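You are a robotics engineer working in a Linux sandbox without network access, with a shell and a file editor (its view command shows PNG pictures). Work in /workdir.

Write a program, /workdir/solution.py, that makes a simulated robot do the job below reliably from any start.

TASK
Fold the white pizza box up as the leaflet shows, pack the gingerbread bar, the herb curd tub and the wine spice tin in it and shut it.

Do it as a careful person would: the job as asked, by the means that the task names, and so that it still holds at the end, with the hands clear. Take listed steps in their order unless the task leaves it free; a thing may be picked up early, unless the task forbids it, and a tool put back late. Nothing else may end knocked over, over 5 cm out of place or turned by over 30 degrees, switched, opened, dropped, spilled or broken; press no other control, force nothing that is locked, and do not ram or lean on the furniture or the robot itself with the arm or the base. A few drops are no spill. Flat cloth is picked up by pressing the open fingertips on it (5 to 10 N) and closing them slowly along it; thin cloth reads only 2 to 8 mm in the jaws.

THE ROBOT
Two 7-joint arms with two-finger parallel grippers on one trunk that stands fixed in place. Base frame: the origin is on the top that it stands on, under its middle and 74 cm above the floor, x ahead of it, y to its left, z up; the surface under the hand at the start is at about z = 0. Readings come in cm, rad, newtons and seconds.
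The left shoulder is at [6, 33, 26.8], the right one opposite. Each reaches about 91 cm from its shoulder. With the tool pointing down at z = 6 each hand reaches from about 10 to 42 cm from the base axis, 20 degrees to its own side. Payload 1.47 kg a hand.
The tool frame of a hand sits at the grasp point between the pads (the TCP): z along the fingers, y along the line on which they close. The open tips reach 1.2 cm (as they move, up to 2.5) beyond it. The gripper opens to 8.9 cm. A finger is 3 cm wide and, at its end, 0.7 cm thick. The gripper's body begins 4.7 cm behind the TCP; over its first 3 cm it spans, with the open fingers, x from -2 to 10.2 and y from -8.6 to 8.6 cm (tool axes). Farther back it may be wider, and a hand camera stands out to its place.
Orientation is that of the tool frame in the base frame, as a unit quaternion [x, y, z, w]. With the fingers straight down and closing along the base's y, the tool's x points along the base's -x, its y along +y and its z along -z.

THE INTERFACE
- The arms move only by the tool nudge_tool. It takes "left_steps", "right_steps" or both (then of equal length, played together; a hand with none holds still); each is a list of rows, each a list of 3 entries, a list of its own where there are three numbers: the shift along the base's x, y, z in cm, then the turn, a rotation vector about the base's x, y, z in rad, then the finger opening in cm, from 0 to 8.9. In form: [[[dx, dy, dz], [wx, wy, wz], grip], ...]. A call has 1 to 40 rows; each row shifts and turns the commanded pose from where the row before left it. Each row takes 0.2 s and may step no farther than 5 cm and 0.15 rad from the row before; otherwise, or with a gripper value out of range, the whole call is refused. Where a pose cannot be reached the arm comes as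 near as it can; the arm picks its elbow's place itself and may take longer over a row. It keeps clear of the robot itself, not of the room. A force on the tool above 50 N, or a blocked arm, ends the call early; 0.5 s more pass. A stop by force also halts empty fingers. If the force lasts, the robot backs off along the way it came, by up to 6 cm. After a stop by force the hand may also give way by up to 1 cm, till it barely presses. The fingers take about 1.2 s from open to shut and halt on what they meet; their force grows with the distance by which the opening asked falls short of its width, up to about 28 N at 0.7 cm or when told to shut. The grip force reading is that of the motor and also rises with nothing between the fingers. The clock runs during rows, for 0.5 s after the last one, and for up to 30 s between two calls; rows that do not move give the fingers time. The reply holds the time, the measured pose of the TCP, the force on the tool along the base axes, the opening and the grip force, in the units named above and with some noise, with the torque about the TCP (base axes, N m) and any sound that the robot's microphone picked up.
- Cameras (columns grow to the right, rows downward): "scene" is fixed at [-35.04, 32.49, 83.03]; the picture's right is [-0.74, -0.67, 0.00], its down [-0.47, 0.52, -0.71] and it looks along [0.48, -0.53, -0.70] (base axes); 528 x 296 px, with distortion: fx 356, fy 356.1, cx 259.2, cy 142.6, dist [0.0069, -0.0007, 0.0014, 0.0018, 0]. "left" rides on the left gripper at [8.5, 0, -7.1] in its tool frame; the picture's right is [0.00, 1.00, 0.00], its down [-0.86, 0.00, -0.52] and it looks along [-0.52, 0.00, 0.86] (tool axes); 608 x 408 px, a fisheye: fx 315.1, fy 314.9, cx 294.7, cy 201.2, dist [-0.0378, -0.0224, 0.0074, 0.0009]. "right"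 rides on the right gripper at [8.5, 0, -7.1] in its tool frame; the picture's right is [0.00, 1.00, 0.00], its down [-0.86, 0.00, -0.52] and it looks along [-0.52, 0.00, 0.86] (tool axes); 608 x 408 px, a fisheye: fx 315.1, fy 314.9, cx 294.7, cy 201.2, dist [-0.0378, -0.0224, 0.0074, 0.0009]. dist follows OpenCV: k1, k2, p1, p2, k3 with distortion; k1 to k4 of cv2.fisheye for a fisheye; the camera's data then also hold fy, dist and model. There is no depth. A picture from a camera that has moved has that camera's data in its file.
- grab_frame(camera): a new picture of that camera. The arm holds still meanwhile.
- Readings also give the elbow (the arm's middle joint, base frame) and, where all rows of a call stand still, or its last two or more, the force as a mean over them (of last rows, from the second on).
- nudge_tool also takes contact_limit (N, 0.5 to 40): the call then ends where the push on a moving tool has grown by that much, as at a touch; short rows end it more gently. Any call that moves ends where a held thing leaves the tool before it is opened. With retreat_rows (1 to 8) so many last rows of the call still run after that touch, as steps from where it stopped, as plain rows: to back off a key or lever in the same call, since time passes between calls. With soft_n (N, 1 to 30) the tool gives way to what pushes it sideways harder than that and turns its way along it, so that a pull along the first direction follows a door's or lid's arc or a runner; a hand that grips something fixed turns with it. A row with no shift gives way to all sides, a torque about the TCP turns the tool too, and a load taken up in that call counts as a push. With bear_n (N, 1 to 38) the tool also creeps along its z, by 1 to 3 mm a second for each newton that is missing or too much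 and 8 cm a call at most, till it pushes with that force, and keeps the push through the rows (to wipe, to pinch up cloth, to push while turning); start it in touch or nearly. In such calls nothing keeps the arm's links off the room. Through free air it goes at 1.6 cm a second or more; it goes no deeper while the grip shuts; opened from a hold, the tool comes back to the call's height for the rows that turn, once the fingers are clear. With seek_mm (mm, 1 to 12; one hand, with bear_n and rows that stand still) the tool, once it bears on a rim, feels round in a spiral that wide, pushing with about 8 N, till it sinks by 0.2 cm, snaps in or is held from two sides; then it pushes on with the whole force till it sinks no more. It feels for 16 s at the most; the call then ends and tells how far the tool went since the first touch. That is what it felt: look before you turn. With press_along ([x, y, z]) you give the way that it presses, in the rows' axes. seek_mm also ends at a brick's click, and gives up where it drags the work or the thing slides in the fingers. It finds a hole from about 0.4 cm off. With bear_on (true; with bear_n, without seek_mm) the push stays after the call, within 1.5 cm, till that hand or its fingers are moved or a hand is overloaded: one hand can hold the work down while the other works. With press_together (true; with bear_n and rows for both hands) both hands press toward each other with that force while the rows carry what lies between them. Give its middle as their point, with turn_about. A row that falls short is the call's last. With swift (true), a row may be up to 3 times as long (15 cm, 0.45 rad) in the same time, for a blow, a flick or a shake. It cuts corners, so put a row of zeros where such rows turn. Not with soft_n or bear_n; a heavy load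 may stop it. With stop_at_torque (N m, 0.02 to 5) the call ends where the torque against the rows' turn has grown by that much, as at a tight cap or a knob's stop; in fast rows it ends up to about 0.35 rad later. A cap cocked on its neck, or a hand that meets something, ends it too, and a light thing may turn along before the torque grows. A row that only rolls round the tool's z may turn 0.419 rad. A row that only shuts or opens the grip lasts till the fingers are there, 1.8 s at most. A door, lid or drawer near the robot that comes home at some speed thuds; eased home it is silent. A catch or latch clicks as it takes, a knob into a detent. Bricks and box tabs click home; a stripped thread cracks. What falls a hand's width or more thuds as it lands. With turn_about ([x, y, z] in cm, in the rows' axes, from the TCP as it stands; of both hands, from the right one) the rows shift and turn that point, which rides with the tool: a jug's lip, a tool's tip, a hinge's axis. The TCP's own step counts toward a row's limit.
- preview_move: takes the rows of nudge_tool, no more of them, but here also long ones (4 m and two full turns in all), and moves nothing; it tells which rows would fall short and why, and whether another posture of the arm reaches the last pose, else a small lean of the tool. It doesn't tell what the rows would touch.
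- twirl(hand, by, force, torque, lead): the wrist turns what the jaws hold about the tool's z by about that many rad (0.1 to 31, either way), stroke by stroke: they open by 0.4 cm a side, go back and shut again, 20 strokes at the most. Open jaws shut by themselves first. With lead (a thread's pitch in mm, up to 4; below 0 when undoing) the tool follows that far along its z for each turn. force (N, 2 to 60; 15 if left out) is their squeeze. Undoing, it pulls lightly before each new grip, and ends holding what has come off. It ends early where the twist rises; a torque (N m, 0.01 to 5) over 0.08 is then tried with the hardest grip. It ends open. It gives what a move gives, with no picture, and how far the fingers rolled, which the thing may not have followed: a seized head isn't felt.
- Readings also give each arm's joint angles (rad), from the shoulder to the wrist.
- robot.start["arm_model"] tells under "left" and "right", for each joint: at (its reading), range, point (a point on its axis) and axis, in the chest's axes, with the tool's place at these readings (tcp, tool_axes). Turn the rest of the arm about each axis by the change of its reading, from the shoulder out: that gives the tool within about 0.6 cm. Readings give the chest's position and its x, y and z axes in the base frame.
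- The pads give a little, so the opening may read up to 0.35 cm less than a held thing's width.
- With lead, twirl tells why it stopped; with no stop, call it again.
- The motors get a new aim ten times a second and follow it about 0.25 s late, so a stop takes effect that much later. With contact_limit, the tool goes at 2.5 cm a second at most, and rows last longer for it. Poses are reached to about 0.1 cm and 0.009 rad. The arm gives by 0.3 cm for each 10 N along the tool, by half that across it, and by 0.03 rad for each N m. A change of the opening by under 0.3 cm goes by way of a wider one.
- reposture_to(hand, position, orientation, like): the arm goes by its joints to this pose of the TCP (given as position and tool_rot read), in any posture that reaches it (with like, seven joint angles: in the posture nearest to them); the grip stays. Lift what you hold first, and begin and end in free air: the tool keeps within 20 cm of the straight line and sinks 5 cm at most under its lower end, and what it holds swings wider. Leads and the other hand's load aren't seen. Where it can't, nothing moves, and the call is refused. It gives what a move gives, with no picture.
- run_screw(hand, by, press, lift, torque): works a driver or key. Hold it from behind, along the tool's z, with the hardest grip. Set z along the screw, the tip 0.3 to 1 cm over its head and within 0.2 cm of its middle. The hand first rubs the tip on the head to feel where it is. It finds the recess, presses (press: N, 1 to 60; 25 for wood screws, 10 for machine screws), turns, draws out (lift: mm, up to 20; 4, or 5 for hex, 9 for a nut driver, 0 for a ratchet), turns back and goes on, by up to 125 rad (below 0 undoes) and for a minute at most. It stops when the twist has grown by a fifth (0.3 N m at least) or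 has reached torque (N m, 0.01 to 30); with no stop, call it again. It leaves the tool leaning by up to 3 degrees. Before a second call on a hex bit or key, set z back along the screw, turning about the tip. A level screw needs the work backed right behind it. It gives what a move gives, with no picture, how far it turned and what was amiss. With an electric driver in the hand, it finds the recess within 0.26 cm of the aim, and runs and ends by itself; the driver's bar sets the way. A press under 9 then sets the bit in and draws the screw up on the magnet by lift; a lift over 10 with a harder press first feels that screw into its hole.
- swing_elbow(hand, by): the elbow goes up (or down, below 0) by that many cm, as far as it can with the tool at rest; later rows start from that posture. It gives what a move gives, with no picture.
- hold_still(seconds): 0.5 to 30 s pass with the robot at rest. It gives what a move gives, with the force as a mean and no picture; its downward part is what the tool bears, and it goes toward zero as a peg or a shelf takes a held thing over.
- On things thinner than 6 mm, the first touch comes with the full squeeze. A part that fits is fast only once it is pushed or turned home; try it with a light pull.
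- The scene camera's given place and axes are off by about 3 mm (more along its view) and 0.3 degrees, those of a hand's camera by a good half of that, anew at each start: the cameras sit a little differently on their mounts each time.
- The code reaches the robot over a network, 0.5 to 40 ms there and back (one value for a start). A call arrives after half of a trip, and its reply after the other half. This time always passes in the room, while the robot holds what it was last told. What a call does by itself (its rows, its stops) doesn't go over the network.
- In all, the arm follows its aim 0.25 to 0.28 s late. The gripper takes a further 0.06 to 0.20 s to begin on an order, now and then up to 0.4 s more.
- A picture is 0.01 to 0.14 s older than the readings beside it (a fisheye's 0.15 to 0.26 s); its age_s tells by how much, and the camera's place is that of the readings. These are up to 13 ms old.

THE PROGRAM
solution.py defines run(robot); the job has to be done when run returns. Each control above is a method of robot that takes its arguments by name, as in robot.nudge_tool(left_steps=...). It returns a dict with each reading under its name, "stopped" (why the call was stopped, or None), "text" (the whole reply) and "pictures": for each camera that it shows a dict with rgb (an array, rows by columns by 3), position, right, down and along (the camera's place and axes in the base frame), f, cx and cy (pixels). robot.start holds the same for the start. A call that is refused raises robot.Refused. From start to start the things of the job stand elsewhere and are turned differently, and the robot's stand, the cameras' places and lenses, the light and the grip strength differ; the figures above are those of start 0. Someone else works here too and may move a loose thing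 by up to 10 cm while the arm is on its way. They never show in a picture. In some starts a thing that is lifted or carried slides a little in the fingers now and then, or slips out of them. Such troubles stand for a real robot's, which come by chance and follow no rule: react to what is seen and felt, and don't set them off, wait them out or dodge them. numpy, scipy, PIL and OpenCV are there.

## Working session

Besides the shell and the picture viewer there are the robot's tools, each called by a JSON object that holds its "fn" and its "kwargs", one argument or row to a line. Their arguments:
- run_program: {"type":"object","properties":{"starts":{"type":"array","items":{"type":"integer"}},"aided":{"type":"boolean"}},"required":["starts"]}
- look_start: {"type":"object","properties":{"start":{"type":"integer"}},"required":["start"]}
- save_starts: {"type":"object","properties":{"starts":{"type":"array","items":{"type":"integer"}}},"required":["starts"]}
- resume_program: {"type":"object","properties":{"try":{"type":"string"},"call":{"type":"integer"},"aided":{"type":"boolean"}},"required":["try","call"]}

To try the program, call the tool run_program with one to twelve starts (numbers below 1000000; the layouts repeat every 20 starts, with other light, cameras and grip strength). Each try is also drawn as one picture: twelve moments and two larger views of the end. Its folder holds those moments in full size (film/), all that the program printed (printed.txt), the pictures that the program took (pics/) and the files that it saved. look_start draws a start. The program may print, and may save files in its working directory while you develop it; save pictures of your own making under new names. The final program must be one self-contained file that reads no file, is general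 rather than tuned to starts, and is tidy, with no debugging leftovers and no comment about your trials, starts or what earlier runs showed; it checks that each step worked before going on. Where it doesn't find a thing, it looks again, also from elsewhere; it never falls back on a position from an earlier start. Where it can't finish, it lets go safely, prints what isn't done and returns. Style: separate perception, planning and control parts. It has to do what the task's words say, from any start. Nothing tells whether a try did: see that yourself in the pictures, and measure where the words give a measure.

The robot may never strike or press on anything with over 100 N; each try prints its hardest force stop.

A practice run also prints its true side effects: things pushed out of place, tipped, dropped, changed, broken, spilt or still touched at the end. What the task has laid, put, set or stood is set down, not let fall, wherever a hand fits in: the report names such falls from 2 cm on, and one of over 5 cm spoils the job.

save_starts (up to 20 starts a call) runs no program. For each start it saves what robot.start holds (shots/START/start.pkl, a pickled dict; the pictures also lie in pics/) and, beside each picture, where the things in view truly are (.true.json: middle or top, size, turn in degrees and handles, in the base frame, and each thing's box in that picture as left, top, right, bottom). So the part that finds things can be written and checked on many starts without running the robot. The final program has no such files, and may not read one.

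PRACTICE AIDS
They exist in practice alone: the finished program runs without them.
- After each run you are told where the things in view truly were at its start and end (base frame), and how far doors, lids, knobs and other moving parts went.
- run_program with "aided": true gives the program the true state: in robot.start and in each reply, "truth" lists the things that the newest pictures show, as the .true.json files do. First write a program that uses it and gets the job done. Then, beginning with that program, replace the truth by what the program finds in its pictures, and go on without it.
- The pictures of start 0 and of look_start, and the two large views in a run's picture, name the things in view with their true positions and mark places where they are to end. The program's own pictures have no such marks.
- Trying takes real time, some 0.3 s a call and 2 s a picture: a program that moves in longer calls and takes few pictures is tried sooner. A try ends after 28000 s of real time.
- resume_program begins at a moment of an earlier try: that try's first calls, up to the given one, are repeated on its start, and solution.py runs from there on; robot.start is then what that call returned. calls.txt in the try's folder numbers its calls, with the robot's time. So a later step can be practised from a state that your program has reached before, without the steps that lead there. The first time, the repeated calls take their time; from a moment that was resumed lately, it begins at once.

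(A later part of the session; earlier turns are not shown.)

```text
truly, at the end (base frame, cm): white pizza box wall top middle [22.3, 14.4, 5.0], turned to 82.1 degrees (shut 90.0, open 0.0); white pizza box lid flap middle [22.3, 13.6, 3.2], turned to 87.4 degrees (shut 90.0, open 0.0); white pizza box front wall middle [22.3, 14.7, 2.6], turned to 89.5 degrees (shut 90.0, open 0.0); leaflet middle [45.4, -3.9, 13.3], turned -84.0 degrees; white pizza box inner wall middle [22.3, 14.0, 2.7], turned to 97.0 degrees (shut 90.0, open 0.0); white pizza box back wall middle [22.3, -2.7, 2.6], turned to 87.3 degrees (shut 90.0, open 0.0); white pizza box lid middle [22.3, 5.3, 5.0], turned to 92.1 degrees (shut 90.0, open 0.0); white pizza box left side middle [30.4, 6.1, 2.6], turned to 89.8 degrees (shut 90.0, open 0.0); white pizza box right lid wing middle [14.5, 5.6, 3.2], turned to 87.7 degrees (shut 90.0, open 0.0); white pizza box right side middle [14.1, 6.0, 2.6], turned to 89.5 degrees (shut 90.0, open 0.0)
truly, parts that move: white pizza box left side turns from 90 (shut) to 0 (open) degrees: 0 at the start, 0 to 160.8 on the way, 89.8 at the end; white pizza box left back ear turns from 90 (shut) to 0 (open) degrees: 0 at the start, -78 to 161.4 on the way, 89.4 at the end; white pizza box left front ear turns from 90 (shut) to 0 (open) degrees: -0 at the start, -78 to 165.4 on the way, 89.6 at the end; white pizza box left lid wing turns from 90 (shut) to 0 (open) degrees: 0 at the start, 0 to 124.7 on the way, 87.7 at the end; white pizza box back wall turns from 90 (shut) to 0 (open) degrees: -0 at the start, -2.7 to 90.5 on the way, 87.3 at the end; white pizza box inner wall turns from 90 (shut) to 0 (open) degrees: 0 at the start, 0 to 109.2 on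 the way, 97 at the end; white pizza box front wall turns from 90 (shut) to 0 (open) degrees: -0 at the start, -0 to 90.5 on the way, 89.5 at the end; white pizza box wall top turns from 90 (shut) to 0 (open) degrees: -0 at the start, -0 to 97.1 on the way, 82.1 at the end
Could not pack the wine spice tin, as the load slipped out of the fingers.

start 335: the program ran to its end; ended at 1512 s after 862 calls; force stops 0; side effects: none; picture: runs/088_start335/film.png
truly, at the start (base frame, cm): white pizza box middle [12.1, -15.9, 0.2], turned -177.0 degrees; gingerbread bar middle [24.1, -55.1, 1.0], turned 142.0 degrees; white pizza box inside top [12.1, -16.1, 0.3], turned -177.0 degrees; herb curd tub middle [24.0, 20.5, 1.3], turned 103.0 degrees; wine spice tin middle [23.3, 12.0, 1.1], turned -163.0 degrees; leaflet middle [42.8, -24.2, 13.3], turned -85.0 degrees; white pizza box left lid wing middle [22.8, -37.3, 0.2], turned to 0.0 degrees (shut 90.0, open 0.0); white pizza box left front ear middle [22.0, -4.1, 0.2], turned to -0.0 degrees (shut 90.0, open 0.0); white pizza box left side middle [22.6, -15.3, 0.2], turned to 0.0 degrees (shut 90.0, open 0.0); white pizza box lid flap middle [13.9, -47.6, 0.2], turned to 0.0 degrees (shut 90.0, open 0.0); white pizza box left back ear middle [23.2, -26.3, 0.2], turned to 0.0 degrees (shut 90.0, open 0.0); white pizza box lid middle [13.3, -37.5, 0.2], turned to 0.0 degrees (shut 90.0, open 0.0); white pizza box front wall middle [11.4, -4.8, 0.2], turned to -0.0 degrees (shut 90.0, open 0.0); white pizza box wall top middle [11.3, -2.1, 0.2], turned to -0.0 degrees (shut 90.0, open 0.0); white pizza box inner wall middle [11.1, 0.6, 0.2], turned to 0.0 degrees (shut 90.0, open 0.0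)
truly, at the end (base frame, cm): white pizza box inside top [33.9, 26.3, 0.3], turned 177.0 degrees; white pizza box wall top middle [34.3, 34.8, 5.0], turned to 81.9 degrees (shut 90.0, open 0.0); white pizza box lid flap middle [34.3, 34.1, 3.1], turned to 90.4 degrees (shut 90.0, open 0.0); white pizza box front wall middle [34.4, 35.2, 2.6], turned to 89.5 degrees (shut 90.0, open 0.0); white pizza box inner wall middle [34.3, 34.4, 2.7], turned to 97.1 degrees (shut 90.0, open 0.0); white pizza box back wall middle [33.4, 17.8, 2.6], turned to 90.0 degrees (shut 90.0, open 0.0); white pizza box lid middle [33.9, 26.0, 5.0], turned to 89.7 degrees (shut 90.0, open 0.0); white pizza box right lid wing middle [26.1, 26.7, 3.1], turned to 87.6 degrees (shut 90.0, open 0.0); white pizza box left side middle [42.0, 26.0, 2.6], turned to 89.7 degrees (shut 90.0, open 0.0); white pizza box right side middle [25.7, 26.9, 2.6], turned to 89.1 degrees (shut 90.0, open 0.0); leaflet middle [42.9, -24.5, 13.3], turned -85.0 degrees
truly, parts that move: white pizza box left lid wing turns from 90 (shut) to 0 (open) degrees: 0 at the start, 0 to 126 on the way, 87.7 at the end; white pizza box left front ear turns from 90 (shut) to 0 (open) degrees: -0 at the start, -78.9 to 164.9 on the way, 89.6 at the end; white pizza box left side turns from 90 (shut) to 0 (open) degrees: 0 at the start, 0 to 161.3 on the way, 89.7 at the end; white pizza box lid flap turns from 90 (shut) to 0 (open) degrees: 0 at the start, -9.3 to 132.6 on the way, 90.4 at the end; white pizza box left back ear turns from 90 (shut) to 0 (open) degrees: 0 at the start, -78.9 to 164.5 on the way, 89.6 at the end; white pizza box lid turns from 90 (shut) to 0 (open) degrees: 0 at the start, -1.5 to 89.7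 on the way, 89.7 at the end; white pizza box front wall turns from 90 (shut) to 0 (open) degrees: -0 at the start, -0 to 89.8 on the way, 89.5 at the end; white pizza box wall top turns from 90 (shut) to 0 (open) degrees: -0 at the start, -0.2 to 97.2 on the way, 81.9 at the end
Could not lift the right side, as the load slipped out of the fingers.
Could not pack the herb curd tub, as the fingers did not close on the herb curd tub.

start 376: the program ran to its end; ended at 1831 s after 982 calls; force stops 0; side effects: none; picture: runs/088_start376/film.png
truly, at the start (base frame, cm): white pizza box middle [14.2, 15.1, 0.2], turned 163.0 degrees; gingerbread bar middle [16.2, -23.5, 1.0], turned 6.0 degrees; white pizza box inside top [14.2, 14.9, 0.3], turned 163.0 degrees; herb curd tub middle [38.8, 29.8, 1.3], turned -42.0 degrees; wine spice tin middle [29.6, 45.1, 1.1], turned 87.0 degrees; leaflet middle [43.5, 0.2, 13.3], turned -103.0 degrees; white pizza box left side middle [24.3, 12.0, 0.2], turned to 0.0 degrees (shut 90.0, open 0.0); white pizza box left front ear middle [27.6, 22.7, 0.2], turned to -0.0 degrees (shut 90.0, open 0.0); white pizza box left back ear middle [21.1, 1.4, 0.2], turned to 0.0 degrees (shut 90.0, open 0.0); white pizza box front wall middle [17.4, 25.7, 0.2], turned to -0.0 degrees (shut 90.0, open 0.0); white pizza box inner wall middle [19.0, 30.9, 0.2], turned to 0.0 degrees (shut 90.0, open 0.0); white pizza box wall top middle [18.2, 28.3, 0.2], turned to -0.0 degrees (shut 90.0, open 0.0); white pizza box left lid wing middle [17.0, -8.7, 0.2], turned to 0.0 degrees (shut 90.0, open 0.0)
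truly, at the end (base frame, cm): leaflet middle [43.5, 0.2, 13.3], turned -103.0 degrees; white pizza box wall top middle [21.3, 25.7, 5.0], turned to 81.0 degrees (shut 90.0, open 0.0); white pizza box lid flap middle [21.4, 24.9, 3.3], turned to 90.3 degrees (shut 90.0, open 0.0); white pizza box front wall middle [21.3, 26.0, 2.6], turned to 89.5 degrees (shut 90.0, open 0.0); white pizza box inner wall middle [21.4, 25.3, 2.7], turned to 98.0 degrees (shut 90.0, open 0.0); white pizza box back wall middle [22.9, 8.7, 2.6], turned to 89.3 degrees (shut 90.0, open 0.0); white pizza box lid middle [22.1, 16.8, 5.1], turned to 89.5 degrees (shut 90.0, open 0.0); white pizza box left side middle [30.2, 18.1, 2.6], turned to 90.0 degrees (shut 90.0, open 0.0); white pizza box right lid wing middle [14.4, 16.4, 3.3], turned to 87.6 degrees (shut 90.0, open 0.0); white pizza box right side middle [13.9, 16.6, 2.6], turned to 89.0 degrees (shut 90.0, open 0.0)
truly, parts that move: white pizza box left side turns from 90 (shut) to 0 (open) degrees: 0 at the start, 0 to 161 on the way, 90 at the end; white pizza box left front ear turns from 90 (shut) to 0 (open) degrees: -0 at the start, -78.4 to 163.6 on the way, 89.6 at the end; white pizza box left back ear turns from 90 (shut) to 0 (open) degrees: 0 at the start, -78.3 to 154.2 on the way, 89.5 at the end; white pizza box front wall turns from 90 (shut) to 0 (open) degrees: -0 at the start, -0 to 90.6 on the way, 89.5 at the end; white pizza box inner wall turns from 90 (shut) to 0 (open) degrees: 0 at the start, 0 to 108.2 on the way, 98 at the end; white pizza box wall top turns from 90 (shut) to 0 (open) degrees: -0 at the start, -0 to 97.5 on the way, 81 at the end; white pizza box left lid wing turns from 90 (shut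) to 0 (open) degrees: 0 at the start, 0 to 124.1 on the way, 87.8 at the end; white pizza box back wall turns from 90 (shut) to 0 (open) degrees: -0 at the start, -2.6 to 90.5 on the way, 89.3 at the end
```

```bash
cd /workdir && cmp solution.py tmp/final_v4.py && ls runs/088_start336 && cat runs/088_start336/printed.txt | tail -30 && tail -40 runs/088_start336/calls.txt
```

```text
calls.txt
film
film.png
pics
printed.txt
solution.py
Could not pack the gingerbread bar, as the box has been moved.
Could not pack the gingerbread bar, as there is no free way for the right hand.
Could not pack the herb curd tub, as the herb curd tub has been moved.
918 1693.6 s reposture_to
919 1696.7 s reposture_to
920 1697.8 s hold_still
921 1697.8 s grab_frame
922 1697.9 s grab_frame
923 1697.9 s grab_frame
924 1705.6 s reposture_to
925 1709.0 s reposture_to
926 1710.0 s hold_still
927 1710.0 s grab_frame
928 1710.1 s grab_frame
929 1710.1 s grab_frame
930 1714.4 s nudge_tool
931 1716.3 s nudge_tool
932 1718.9 s nudge_tool
933 1720.4 s nudge_tool
934 1722.0 s nudge_tool
935 1723.6 s nudge_tool
936 1727.3 s nudge_tool
937 1729.5 s nudge_tool
938 1733.5 s reposture_to
939 1737.8 s reposture_to
940 1738.9 s hold_still
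941 1738.9 s grab_frame
942 1738.9 s grab_frame
943 1739.0 s grab_frame
944 1747.5 s reposture_to
945 1748.5 s hold_still
946 1748.5 s grab_frame
947 1748.6 s grab_frame
948 1748.7 s grab_frame
949 1751.8 s nudge_tool
950 1753.1 s nudge_tool
951 1754.5 s nudge_tool
952 1755.8 s nudge_tool
953 1759.8 s reposture_to
954 1760.8 s hold_still
955 1760.8 s grab_frame
956 1760.9 s grab_frame
957 1760.9 s grab_frame
```

View /workdir/runs/088_start336/film.png

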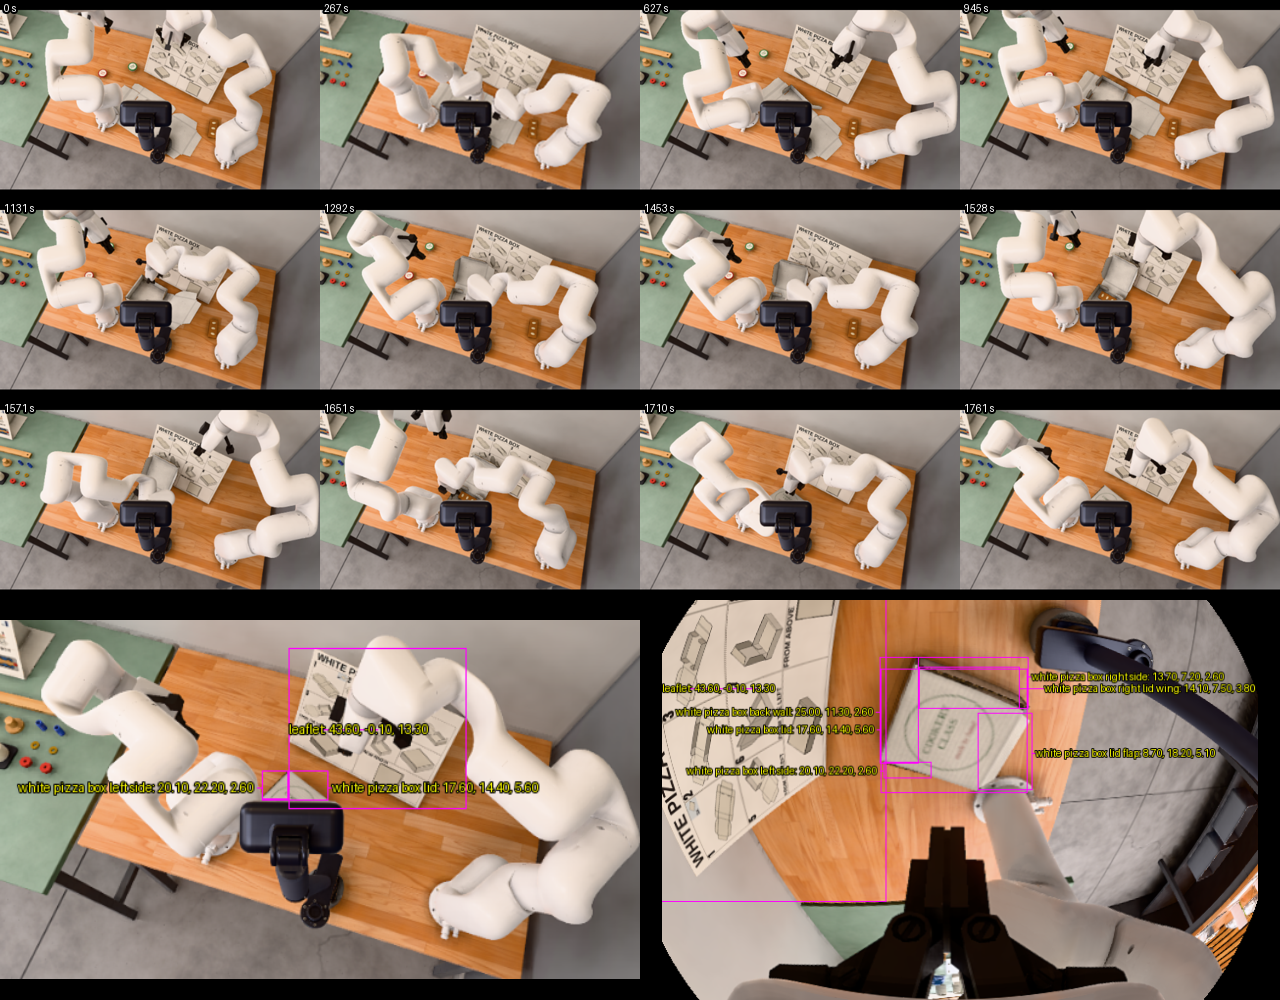

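```bash
cd /workdir && grep -n "FLAP_OUTSIDE\|def tucked\|def closing_step\|def tuck_flap\|def press_lid\|def lower_lid\|def shut\|def is_shut" src/*.py && sed -n '/^def tucked/,/^def /p;/^def closing_step/,/^def /p' src/40_motions.py && cat src/70_job.py
```

```text
src/40_motions.py:514:FLAP_OUTSIDE = lid_folds(88, 87, 35)
src/40_motions.py:517:def tucked(box):
src/40_motions.py:521:def closing_step(box):
src/40_motions.py:530:        return Step("press the lid shut", "press_lid", either_hand(pressers), [{}], [SHUT, {}, FLAP_OUTSIDE],
src/60_control.py:461:    def lower_lid(self, *pegs):
src/60_control.py:473:    def tuck_flap(self, worker, helper):
src/60_control.py:490:    def press_lid(self, worker):
def tucked(box):
    return box.ajar < 11 and box.angles["flap"] > 78


def closing_step(box):
def closing_step(box):
    """The lid is lowered until its wings are inside, its flap is tucked in, and it is pressed."""
    if box.ajar > 55:
        pegs = [[WingPeg(sx, *box.stance[:2], camera_out, leans, splay) for camera_out, splay in PEG_SPLAYS
                 for leans in PEG_LEANS] for sx in SIGNS]
        return Step("lower the lid with its wings inside", "lower_lid", either_way(*pegs),
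                    [{}, lid_folds(72, 42), HALF_SHUT], [HALF_SHUT, lid_folds(50, 35), {}], lid_folds(8, 12, 12))
    if tucked(box):
        pressers = [LidFinger(camera, lean, box.ajar, 12) for camera in (X, -X) for lean in (-12, 0, 12)]
        return Step("press the lid shut", "press_lid", either_hand(pressers), [{}], [SHUT, {}, FLAP_OUTSIDE],
                    lid_folds(4, 6))
    guides = [FlapFinger(s * X, lean, min(box.ajar, 22)) for s in SIGNS for lean in (-20, -10, 0, 10, 20)]
    pressers = [LidFinger(s * X, lean, box.ajar, 5) for s in SIGNS for lean in (-12, 0, 12)]
    return Step("tuck in the flap", "tuck_flap", either_way(guides, pressers), [{}],
                [lid_folds(88, 85, 91), lid_folds(86, 80, 88), lid_folds(87, 72, 62), {}, lid_folds(45, 30)],
                lid_folds(4, 6, 8))


def sliding_casts(box, turn):


# ======================================================================================
# The job
# ======================================================================================

class Lookout:
    """Takes pictures and keeps the world up to date with them."""

    def __init__(self, hands, pilot, world):
        self.hands, self.pilot, self.world = hands, pilot, world

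    def views(self, pictures):
        parts = [self.pilot.balls(hand) for hand in HANDS] + [self.world.room.stand_balls()]
        centres, radii = (np.concatenate(part) for part in zip(*parts))
        return [View(picture, (centres, radii + 0.4)) for picture in pictures]

    def snap(self, cameras):
        self.hands.rest()
        return self.views([self.hands.picture(camera) for camera in cameras])

    def view_from_above(self, points):
        with suppress(Trouble):
            self.pilot.overlook(points)
        return self.snap([*HANDS, "scene"])

    def survey(self):
        """Finds the table, the leaflet, the flat blank and the goods."""
        world, room = self.world, self.world.room
        first = self.views(self.hands.robot.start["pictures"].values())
        room.table = find_table(first)
        self.pilot.raise_hands()
        views = []
        for offset in (0 * X, 6 * X + 10 * Y, 6 * X - 10 * Y):
            views += self.view_from_above(Pilot.AHEAD + offset)
            room.table = find_table(first + views)
            room.leaflet = find_leaflet(views, room)
            if room.leaflet is not None:
                break
        else:
            raise Trouble("the leaflet is not to be seen")
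        self.spot_goods(views)
        flat = Box(np.zeros(3), dict.fromkeys(PANELS, 0.0))
        world.box = find_box(views, room, flat, world.clutter())
        self.inspect()

    def inspect(self, outcomes=({},), doubts=()):
        """Measures the box from above; it may have any of the folds in outcomes."""
        world, room = self.world, self.world.room
        guesses = [world.box.folded(outcome) for outcome in outcomes]
        for offset in (0 * X, 6 * X + 6 * Y, -6 * Y):
            views = self.view_from_above(guesses[0].corners + offset)
            self.spot_goods(views)
            measure = partial(measure_box, views, room, doubts=dict(doubts), masked=world.clutter())
            box = measure(guesses) or measure([find_box(views, room, guess, world.clutter()) for guess in guesses])
            if box:
                world.box = box.settled()
                return
        raise Trouble("the box does not look as it should")

    def confirm_box(self):
        """Makes sure, with the hands over it, that the box has stayed where it was."""
        world = self.world
        fit = BoxFit(self.snap([*HANDS, "scene"]), world.room, [world.box], world.clutter())
        offset = fit.best([world.box], {}).place - world.box.place
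        if length(offset[:2]) > 1.0 or abs(wrap(offset[2])) > 3:
            raise Trouble("the box has been moved")

    def confirm_good(self, hand, good):
        """Measures a good from the hand over it, and makes sure that it has stayed where it was."""
        last = self.world.loose[good]
        place = find_good(self.snap([hand]), self.world.room, good, last, 4)
        if place is None or length((place - last)[:2]) > 2 or abs(wrap(2 * (place - last)[2])) > 30:
            del self.world.loose[good]
            raise Trouble(f"the {good.name} has been moved")
        self.world.loose[good] = np.r_[place[:2], last[2] + wrap(2 * (place - last)[2]) / 2]

    def confirm_release(self, hand, good, goal, floor):
        """Measures a good from the hand that has just set it down."""
        place = find_good(self.snap([hand]), self.world.room, good, goal, 4, floor)
        if place is not None:
            self.world.loose[good] = place

    def spot_goods(self, views):
        for good in self.world.unpacked():
            last = self.world.loose.get(good)
            place = find_good(views, self.world.room, good, last, np.inf if last is None else 13)
            if place is not None and (last is None or length((place - last)[:2]) > 1):
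                self.world.loose[good] = place

    def spot_tipped_bar(self, views, *near):
        return find_tipped_bar(views, self.world.room, self.world.clutter() + self.world.box.solids(), *near)


class Job:
    """Does the leaflet's tasks in their order, and packs the goods before the lid is shut."""

    TRIES = 8
    SEARCH_SPOTS = ((24, 0), (26, 28), (26, -28), (12, 12), (12, -40), (40, 0), (40, 40), (40, -45))

    def __init__(self, robot):
        self.hands = Hands(robot)
        arms = {hand: self.hands.arm(hand) for hand in HANDS}
        self.world = World(Room([arm.shoulder for arm in arms.values()]))
        clearance = Clearance(self.world, arms)
        self.stager, self.router = Stager(clearance), Router(clearance)
        self.pilot, self.work = Pilot(self.hands, self.router), Work(self.hands, self.world)
        self.lookout = Lookout(self.hands, self.pilot, self.world)
        self.tasks = FOLDING + CLOSING

    def undone(self):
        return ([task.name for task in self.tasks if task in FOLDING]
                + [f"packing the {good.name}" for good in self.world.unpacked()]
                + [task.name for task in self.tasks if task in CLOSING])

    def run(self):
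        self.lookout.survey()
        self.search()
        while self.tasks:
            if self.tasks[0] in CLOSING and self.world.unpacked():
                self.pack(self.world.unpacked()[0])
            else:
                self.achieve(self.tasks[0])
                self.tasks.pop(0)

    def achieve(self, task):
        for _ in range(self.TRIES):
            step = task.next_step(self.world.box)
            later = foreseen(self.world.box.folded(step.outcomes[0]), self.tasks)
            felt_right = self.attempt(step, later)
            if felt_right and task.done(self.world.box):
                return
        raise Trouble(f"{task.name} does not succeed")

    def attempt(self, step, later):
        """Does a step and looks at the result; tells whether it felt right."""
        outcomes, doubts, felt_right, missed = [{}], {}, False, False
        with self.recovering(step):
            cast = self.stage(step, later).cast
            self.hover(cast)
            outcomes, doubts = step.outcomes, step.doubts
            felt_right = getattr(self.work, step.action)(*cast)
            missed = not felt_right
        self.look(outcomes, doubts)
        if missed:
            self.world.box = step.after_a_miss(self.world.box)
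        return felt_right

    @contextmanager
    def recovering(self, step):
        try:
            yield
        except Trouble as trouble:
            print(f"Could not {step.name}, as {trouble}.")
            self.stager.failed(step, {hand: self.hands.pose(hand) for hand in HANDS})
            self.pilot.let_go()

    def look(self, *expected):
        self.lookout.inspect(*expected)
        self.search()

    def search(self):
        """Looks all over the table for the goods whose places are not known."""
        lookout, spots = self.lookout, iter(2 * self.SEARCH_SPOTS)
        while missing := self.world.missing():
            if (spot := next(spots, None)) is None:
                raise Trouble(f"the {missing[0].name} is not to be found")
            try:
                views = lookout.view_from_above(area_round(*spot))
                lookout.spot_goods(views)
                if BAR in self.world.missing() and (place := lookout.spot_tipped_bar(views)) is not None:
                    self.lay_bar_flat(place)
            except Trouble as trouble:
                print(f"Could not go on with the search there, as {trouble}.")
                self.pilot.let_go()

    def lay_bar_flat(self, place):
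        """Looks at a bar on edge from both sides, and pushes it over from that with the almonds."""
        for turn in (0, 180):
            cost, hand, ways = self.router.toppling(place + turn * Z)
            if cost > CLASH:
                continue
            self.pilot.make_way_for(hand, ways)
            self.pilot.go(hand, ways[0])
            views = self.lookout.snap([hand])
            seen = self.lookout.spot_tipped_bar(views, place + turn * Z, 4)
            if seen is not None and shows_almonds(views[0], seen):
                ways = [way.carried(on_table(seen)) for way in Topple.keys]
                self.hands.move({hand: ways}, step=0.5, contact_limit=10)
                self.lookout.spot_goods(self.lookout.view_from_above(area_round(*seen[:2])))
                return

    def stage(self, step, later, *toll):
        """Clears the goods away and slides the box until a step can be done, and gives its plan."""
        slides, hoped = 0, np.inf
        for _ in range(9):
            plan = self.stager.plan(step, later, slides == 0, *toll)
            if plan.cost > hoped and slides < 4:
                plan = self.stager.plan(step, later, True, *toll)
            if plan.cost > 2 * CLASH:
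                break
            if plan.in_the_way:
                self.transfer(plan.in_the_way[0], partial(self.router.parking, needed=plan.balls))
            elif plan.slide:
                self.hover(plan.slide.cast, plan.slide.places[::2])
                self.work.slide(plan.slide)
                slides, hoped = slides + 1, min(plan.cost - plan.slide.cost + 3, CLASH)
            else:
                return plan
            self.look()
        raise Trouble("there is no room for it")

    def hover(self, cast, places=None):
        """Takes the hands to their motions; a hand that has none keeps clear at all the places."""
        box = self.world.box
        goals = {hand: motion.keys[0].carried(box.frame) for hand, motion in cast}
        if len(cast) == 2:
            self.pilot.go_both(goals)
        else:
            (hand, motion), = cast
            frames = on_table([box.place] if places is None else places)
            self.pilot.make_way_for(hand, [way.carried(frame) for frame in frames for way in motion.trail])
            self.pilot.go(hand, goals[hand])
        self.lookout.confirm_box()

    def pack(self, good):
        world, router, step = self.world, self.router, berth_step(good)
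        for _ in range(self.TRIES):
            with self.recovering(step):
                self.stage(step, foreseen(world.box, self.tasks), partial(router.awkwardness, good))
                self.transfer(good, router.packing)
            self.look()
            place = world.box.from_base(world.loose[good])
            if lies_well(good, place, [each for each in world.unpacked() if each is not good]):
                del world.loose[good]
                world.packed[good] = place
                return
        raise Trouble(f"the {good.name} does not get into the box")

    def transfer(self, good, plan_carry):
        """Carries a good as planned from its picks, after a close look at it."""
        pilot = self.pilot
        carry = plan_carry(good, self.router.picks(good))
        if carry.cost > 2 * CLASH:
            raise Trouble(f"there is no room to carry the {good.name}")
        hand = carry.pick.hand
        pilot.make_way_for(hand, [carry.hover, *carry.path[::2], carry.release.shifted(7 * Z)])
        pilot.go(hand, carry.hover)
        self.lookout.confirm_box()
        self.lookout.confirm_good(hand, good)
        carry = self.router.carry(good, carry.pick, carry.goal, carry.floor)
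        pilot.go(hand, carry.hover)
        del self.world.loose[good]
        self.work.take(good, carry)
        self.work.bring(good, carry, self.lookout.confirm_box if carry.floor else lambda: None)
        self.lookout.confirm_release(hand, good, carry.goal, carry.floor)


def run(robot):
    job = Job(robot)
    try:
        job.run()
    except (Trouble, robot.Refused) as trouble:
        print(f"Stopped, as {trouble}. Not done: {', '.join(job.undone())}.")
        job.pilot.let_go()
```

```bash
cd /workdir && ls runs/088_start336/pics | tail -50 | grep png; cat dev/pic.py; sed -n 860,920p runs/088_start336/calls.txt
```

```text
911_scene.png
916_left.png
917_right.png
918_scene.png
929_left.png
930_right.png
931_scene.png
935_left.png
936_right.png
937_scene.png
950_left.png
951_right.png
952_scene.png
956_left.png
957_right.png
958_scene.png
970_left.png
971_right.png
972_scene.png
975_left.png
976_right.png
977_scene.png
984_left.png
985_right.png
986_scene.png
"""pic.py RUN scale cols CALL[l|r|s]... : pictures of the last snap before each call, cropped about the picture's middle"""
import sys,glob,cv2,numpy as np
run=glob.glob('/workdir/runs/%s*'%sys.argv[1])[0]; sc=float(sys.argv[2]); cols=int(sys.argv[3])
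calls=[int(l.split()[0]) for l in open(run+'/calls.txt') if 'grab_frame' in l]
fs=[f for f in sorted(glob.glob(run+'/pics/*.png'),key=lambda f:int(f.split('/')[-1].split('_')[0])) if '/000_' not in f]
calls=calls[-len(fs):]
ims=[]
for a in sys.argv[4:]:
    n=int(a.rstrip('lrsF')); cams=[c for c in a if c in 'lrs'] or ['l','r']
    for c in cams:
        k,f=[(k,f) for k,f in zip(calls,fs) if k<=n and f.split('_')[-1][0]==c][-1]
        im=cv2.imread(f)
        im=cv2.resize(im,(608,408)) if c=='s' else im
        if 'F' not in a: im=im[20:320,130:480]
        im=cv2.resize(im,None,fx=sc,fy=sc,interpolation=cv2.INTER_CUBIC); cv2.putText(im,'%d%s'%(k,c),(4,16),0,.5,(0,255,255),1); ims.append(im)
while len(ims)%cols: ims.append(np.zeros_like(ims[0]))
cv2.imwrite('/workdir/tmp/a.png',np.vstack([np.hstack(ims[i:i+cols]) for i in range(0,len(ims),cols)]))
860 1599.2 s grab_frame
861 1600.8 s hold_still
862 1600.8 s grab_frame
863 1601.7 s nudge_tool
864 1605.2 s nudge_tool
865 1607.2 s nudge_tool
866 1613.7 s nudge_tool
867 1614.8 s hold_still
868 1614.8 s grab_frame
869 1614.9 s grab_frame
870 1614.9 s grab_frame
871 1622.2 s nudge_tool
872 1623.5 s nudge_tool
873 1625.1 s nudge_tool
874 1626.1 s hold_still
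875 1626.2 s grab_frame
876 1629.0 s reposture_to
877 1630.5 s nudge_tool
878 1631.9 s reposture_to
879 1633.0 s hold_still
880 1633.0 s grab_frame
881 1633.1 s grab_frame
882 1633.1 s grab_frame
883 1646.1 s reposture_to
884 1648.1 s reposture_to
885 1649.7 s nudge_tool
886 1650.7 s hold_still
887 1650.7 s grab_frame
888 1650.8 s grab_frame
889 1650.8 s grab_frame
890 1654.2 s nudge_tool
891 1655.8 s nudge_tool
892 1658.9 s nudge_tool
893 1660.3 s nudge_tool
894 1661.5 s nudge_tool
895 1663.4 s nudge_tool
896 1665.1 s reposture_to
897 1666.5 s nudge_tool
898 1667.6 s reposture_to
899 1668.6 s hold_still
900 1668.6 s grab_frame
901 1668.7 s grab_frame
902 1668.7 s grab_frame
903 1671.0 s reposture_to
904 1675.0 s reposture_to
905 1676.0 s hold_still
906 1676.1 s grab_frame
907 1676.1 s grab_frame
908 1676.2 s grab_frame
909 1679.2 s nudge_tool
910 1681.4 s nudge_tool
911 1682.7 s nudge_tool
912 1684.1 s nudge_tool
913 1685.4 s nudge_tool
914 1686.8 s nudge_tool
915 1688.2 s nudge_tool
916 1690.3 s nudge_tool
917 1691.5 s nudge_tool
918 1693.6 s reposture_to
919 1696.7 s reposture_to
920 1697.8 s hold_still
```

```bash
cd /workdir && sed -n 440,520p src/60_control.py; sed -n 425,516p src/40_motions.py; python3 dev/pic.py 088_start336 1.0 4 902l 902r 908l 908r 923l 923r 929l 929r 943l 943r 948l 948r 957l 957r 957s 943s
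```

```text
        """Leads the pinched flap through stances, and keeps up a pull along the lid."""
        for start, end in zip(stances, stances[1:]):
            slack += np.clip(GIVE * (pull + self.force(hand) @ slope(start[0] + start[1])), -0.8, 0.5)
            self.move({hand: [grip.at(stance, slack) for stance in stages(start, end, 6)]}, settle=2)
            if self.hands.width(hand) < 0.12:
                raise Trouble("the flap has slipped out of the fingers")
        self.unpinch(hand, 4)
        self.move({hand: grip.keys[-1:]})

    def fold_wing(self, worker, helper):
        hand, wing = worker
        self.hold(*helper, 15)
        self.pinch(hand, wing.grasp, 0.6)
        self.move({hand: wing.roll}, settle=2)
        held = self.hands.width(hand) > 0.12
        self.move({hand: wing.release})
        self.unpinch(hand, 2.5)
        self.move({hand: wing.keys[-1:]})
        self.withdraw(helper)
        return held

    def lower_lid(self, *pegs):
        self.move({hand: [peg.beside] for hand, peg in pegs}, step=0.5, contact_limit=10)
        self.move({hand: [peg.at(peg.start)] for hand, peg in pegs}, step=0.5)
        stances = [pegs[0][1].start, *WingPeg.STANCES]
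        for start, end in zip(stances, stances[1:]):
            self.move({hand: [peg.at(stance) for stance in stages(start, end, 4)] for hand, peg in pegs})
            if blocked := max(self.force(hand)[2] for hand, _ in pegs) > 12:
                break
        self.move({hand: [peg.at(end, 9.8)] for hand, peg in pegs}, step=0.5, settle=2)
        self.move({hand: [peg.at(end, 9.8).shifted(7 * Z)] for hand, peg in pegs})
        return not blocked

    def tuck_flap(self, worker, helper):
        (hand, guide), (presser, lid) = worker, helper
        held = min(lid.ajar - 4, 22)
        self.move({presser: [lid.at(lid.ajar, 1), lid.at(held)]}, step=0.4, settle=2)
        self.approach(hand, guide.at(guide.ajar, 25, 0.6))
        self.move({hand: [guide.at(guide.ajar, droop) for droop in range(36, 103, 11)]}, step=0.5, settle=2)
        for lowest in (16, 10, 4):
            angles = lowest + vec(4, 2, 0)
            self.move({presser: [lid.at(min(ajar, held)) for ajar in angles],
                       hand: [guide.at(min(ajar + 2, guide.ajar)) for ajar in angles]}, settle=2)
            if blocked := self.force(presser)[2] > 22:
                break
        away = self.way(hand).shifted(0.6 * Z - 2 * Y)
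        self.move({hand: [away, away.shifted(6.4 * Z - 3 * Y)]}, step=0.6)
        self.move({presser: lid.keys[-1:]}, step=1)
        return not blocked

    def press_lid(self, worker):
        hand, lid = worker
        for ajar in (8, 4, 1.5):
            self.move({hand: [lid.at(ajar, 0.1)]}, step=0.5, settle=2)
            if blocked := self.force(hand)[2] > 12:
                self.world.box = self.world.box.folded({"flap": 75})
                break
        self.withdraw(worker)
        return not blocked

    def take(self, good, carry):
        """Grips a good that stands right under the open fingers."""
        hand = carry.pick.hand
        self.hands.move({hand: [carry.grasp.opened(self.hands.aim[hand].grip)]}, step=0.5, contact_limit=8)
        self.hands.move({hand: [carry.grasp.opened(0)]}, settle=2)
        if abs(self.hands.width(hand) - good.width) > 0.6:
            raise Trouble(f"the fingers did not close on the {good.name}")

    def bring(self, good, carry, confirm_goal):
        """Carries the gripped good to its goal; where it cannot be set down there, it is taken back."""
        hand = self.hands.carrying = carry.pick.hand
        try:
            self.hands.move({hand: carry.path}, step=2)
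            confirm_goal()
            if not self._lower(good, hand, carry.release):
                raise Trouble(f"something is in the way of the {good.name}")
        except Trouble as trouble:
            if not isinstance(trouble, Slipped):
                self._take_back(good, carry)
            raise
        finally:

def front_folds(*angles):
    return dict(zip(FRONT, angles))


def front_step(box):
    """The flat front wall is curled first, so that the fingers can get under it."""
    if box.height_of("inner wall") < 0.9:
        casts = [cast for sx in SIGNS for cast in either_way(
            [front_peel(4.4 * sx, s * X) for s in SIGNS], holders([(3.5 * sx, 0), (3.5 * sx, 5)]))]
        return Step("lift the front wall", "peel", casts, [front_folds(5, 40, 0)],
                    [front_folds(2, 8, 8), {}], front_folds(3, 8, 8))
    if box.angles["wall top"] + box.angles["inner wall"] < 75:
        name, action = "roll the front wall into its slots", "roll_front"
        leans = [0 * Z, 10 * Y, 15 * X, -15 * X]
        casts = [cast for sx in SIGNS for cast in either_way(
            [FrontRoll(sx, tilt) for tilt in (-8, 0, 8)], holders([(0, 7.5), (-2 * sx, 7.5)], leans))]
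    else:
        name, action = "pinch the front wall into its slots", "pinch_front"
        casts = [cast for sx in SIGNS for cast in either_way(
            [FrontPinch(sx, s * X, box.angles["front wall"]) for s in SIGNS],
            [RimPress(-sx, camera, lean) for camera in (X, -X, Y, -Y) for lean in (10, 20, 30)])]
    return Step(name, action, casts, [front_folds(10, 0, 0), front_folds(50, 10, 10), front_folds(90, 20, 20)],
                [front_folds(90, 83, 96), front_folds(45, 28, 72), front_folds(20, 28, 72),
                 front_folds(40, 50, 35), front_folds(30, 15, 15), {}],
                front_folds(8, 8, 8), FRONT)


def lid_folds(*angles):
    return dict(zip(LID_CHAIN, angles))


def flap_grips(capture, stances, skews, tilt=0):
    return [FlapGrip(s * skew, camera, capture, stances, tilt)
            for skew in skews for s in SIGNS for camera in (X, -X)]


def lid_holders(y=-3):
    return holders([(-3, y), (3, y)], [0 * Z, -10 * Y, 10 * X, -10 * X])


def lid_step(box):
    """While the lid lies flat, the tray is tipped so that the other hand can take the flap."""
    back, lid, flap = box.stance
    if box.height_of("flap") < 6:
        workers = flap_grips((back - 5, lid - 4, 34), [(25, 8, 15), (42, 8, 8), (60, 8, 0), (36, 6, 0)],
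                             (0, 10, 25, 40), TrayTilt.TILT)
        helpers = [TrayTilt(sx, s * X) for sx in SIGNS for s in SIGNS]
        return Step("lift the lid", "lift_lid", either_way(workers, helpers),
                    [lid_folds(6, 0), lid_folds(20, 0), lid_folds(60, 8)],
                    [lid_folds(26, 4, 3), lid_folds(5, 16, 3), {}], lid_folds(12, 6, 10))
    stances = [(40, 8, 0), (60, 8, 0), (78, 8, -4), (92, 10, -8), (52, 8, 0)]
    return Step("raise the back wall and the lid", "raise_lid",
                either_way(flap_grips(box.stance, stances, (10, 25, 40)), lid_holders(-1.5)),
                [{}, lid_folds(60, 8), lid_folds(90, 12)], [lid_folds(40, 6, 0), {}], lid_folds(12, 8, 10))


def flap_step(box):
    stances = [(56, 48, -10), (38, 20, 30), (35, 14, 75), (34, 14, 115), (38, 19, 60)]
    return Step("crease the lid and fold in the flap", "bend_lid",
                either_way(flap_grips(box.stance, stances, (10, 25, 40)), lid_holders()),
                [{}, lid_folds(56, 48), lid_folds(34, 14)],
                [lid_folds(39, 15, 58), lid_folds(39, 15, 20), {}], lid_folds(8, 8, 15))


def wing_step(sx, box):
    name = wing_of(sx)
    workers = [WingGrip(sx, s, *box.stance[:2], box.angles[name]) for s in SIGNS]
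    return Step(f"fold in the {name}", "fold_wing", either_way(workers, lid_holders()), [{}],
                [{name: 64}, {name: 30}, {}], {name: 12, **lid_folds(5, 5)})


def berth_step(good):
    casts = either_hand([Berthing(good, turn) for turn in (0, 180)])
    return Step(f"pack the {good.name}", None, casts, [{}], [{}], {})


def lies_well(good, place, to_come):
    """Tells whether a good at a place in the box frame is inside and leaves the others their room."""
    rim = apply(on_table(place), good_rim(good))
    inside = (np.abs(rim[:, :2] - 0.3 * Y[:2]) < (7.2, 7.7)).all()
    return inside and all((np.abs(rim - each.berth)[:, :2] > (each.length / 2, each.width / 2 + 1.1)).any(1).all()
                          for each in to_come)


PEG_LEANS = ((25, 25), (12, 12), (12, -12), (0, 0), (0, -12), (0, -25))
PEG_SPLAYS = ((True, 5), (False, 10))
HALF_SHUT = {**lid_folds(85, 66), wing_of(-1): 88, wing_of(1): 88}
SHUT = {**HALF_SHUT, **lid_folds(88, 92, 87)}
FLAP_OUTSIDE = lid_folds(88, 87, 35)
```

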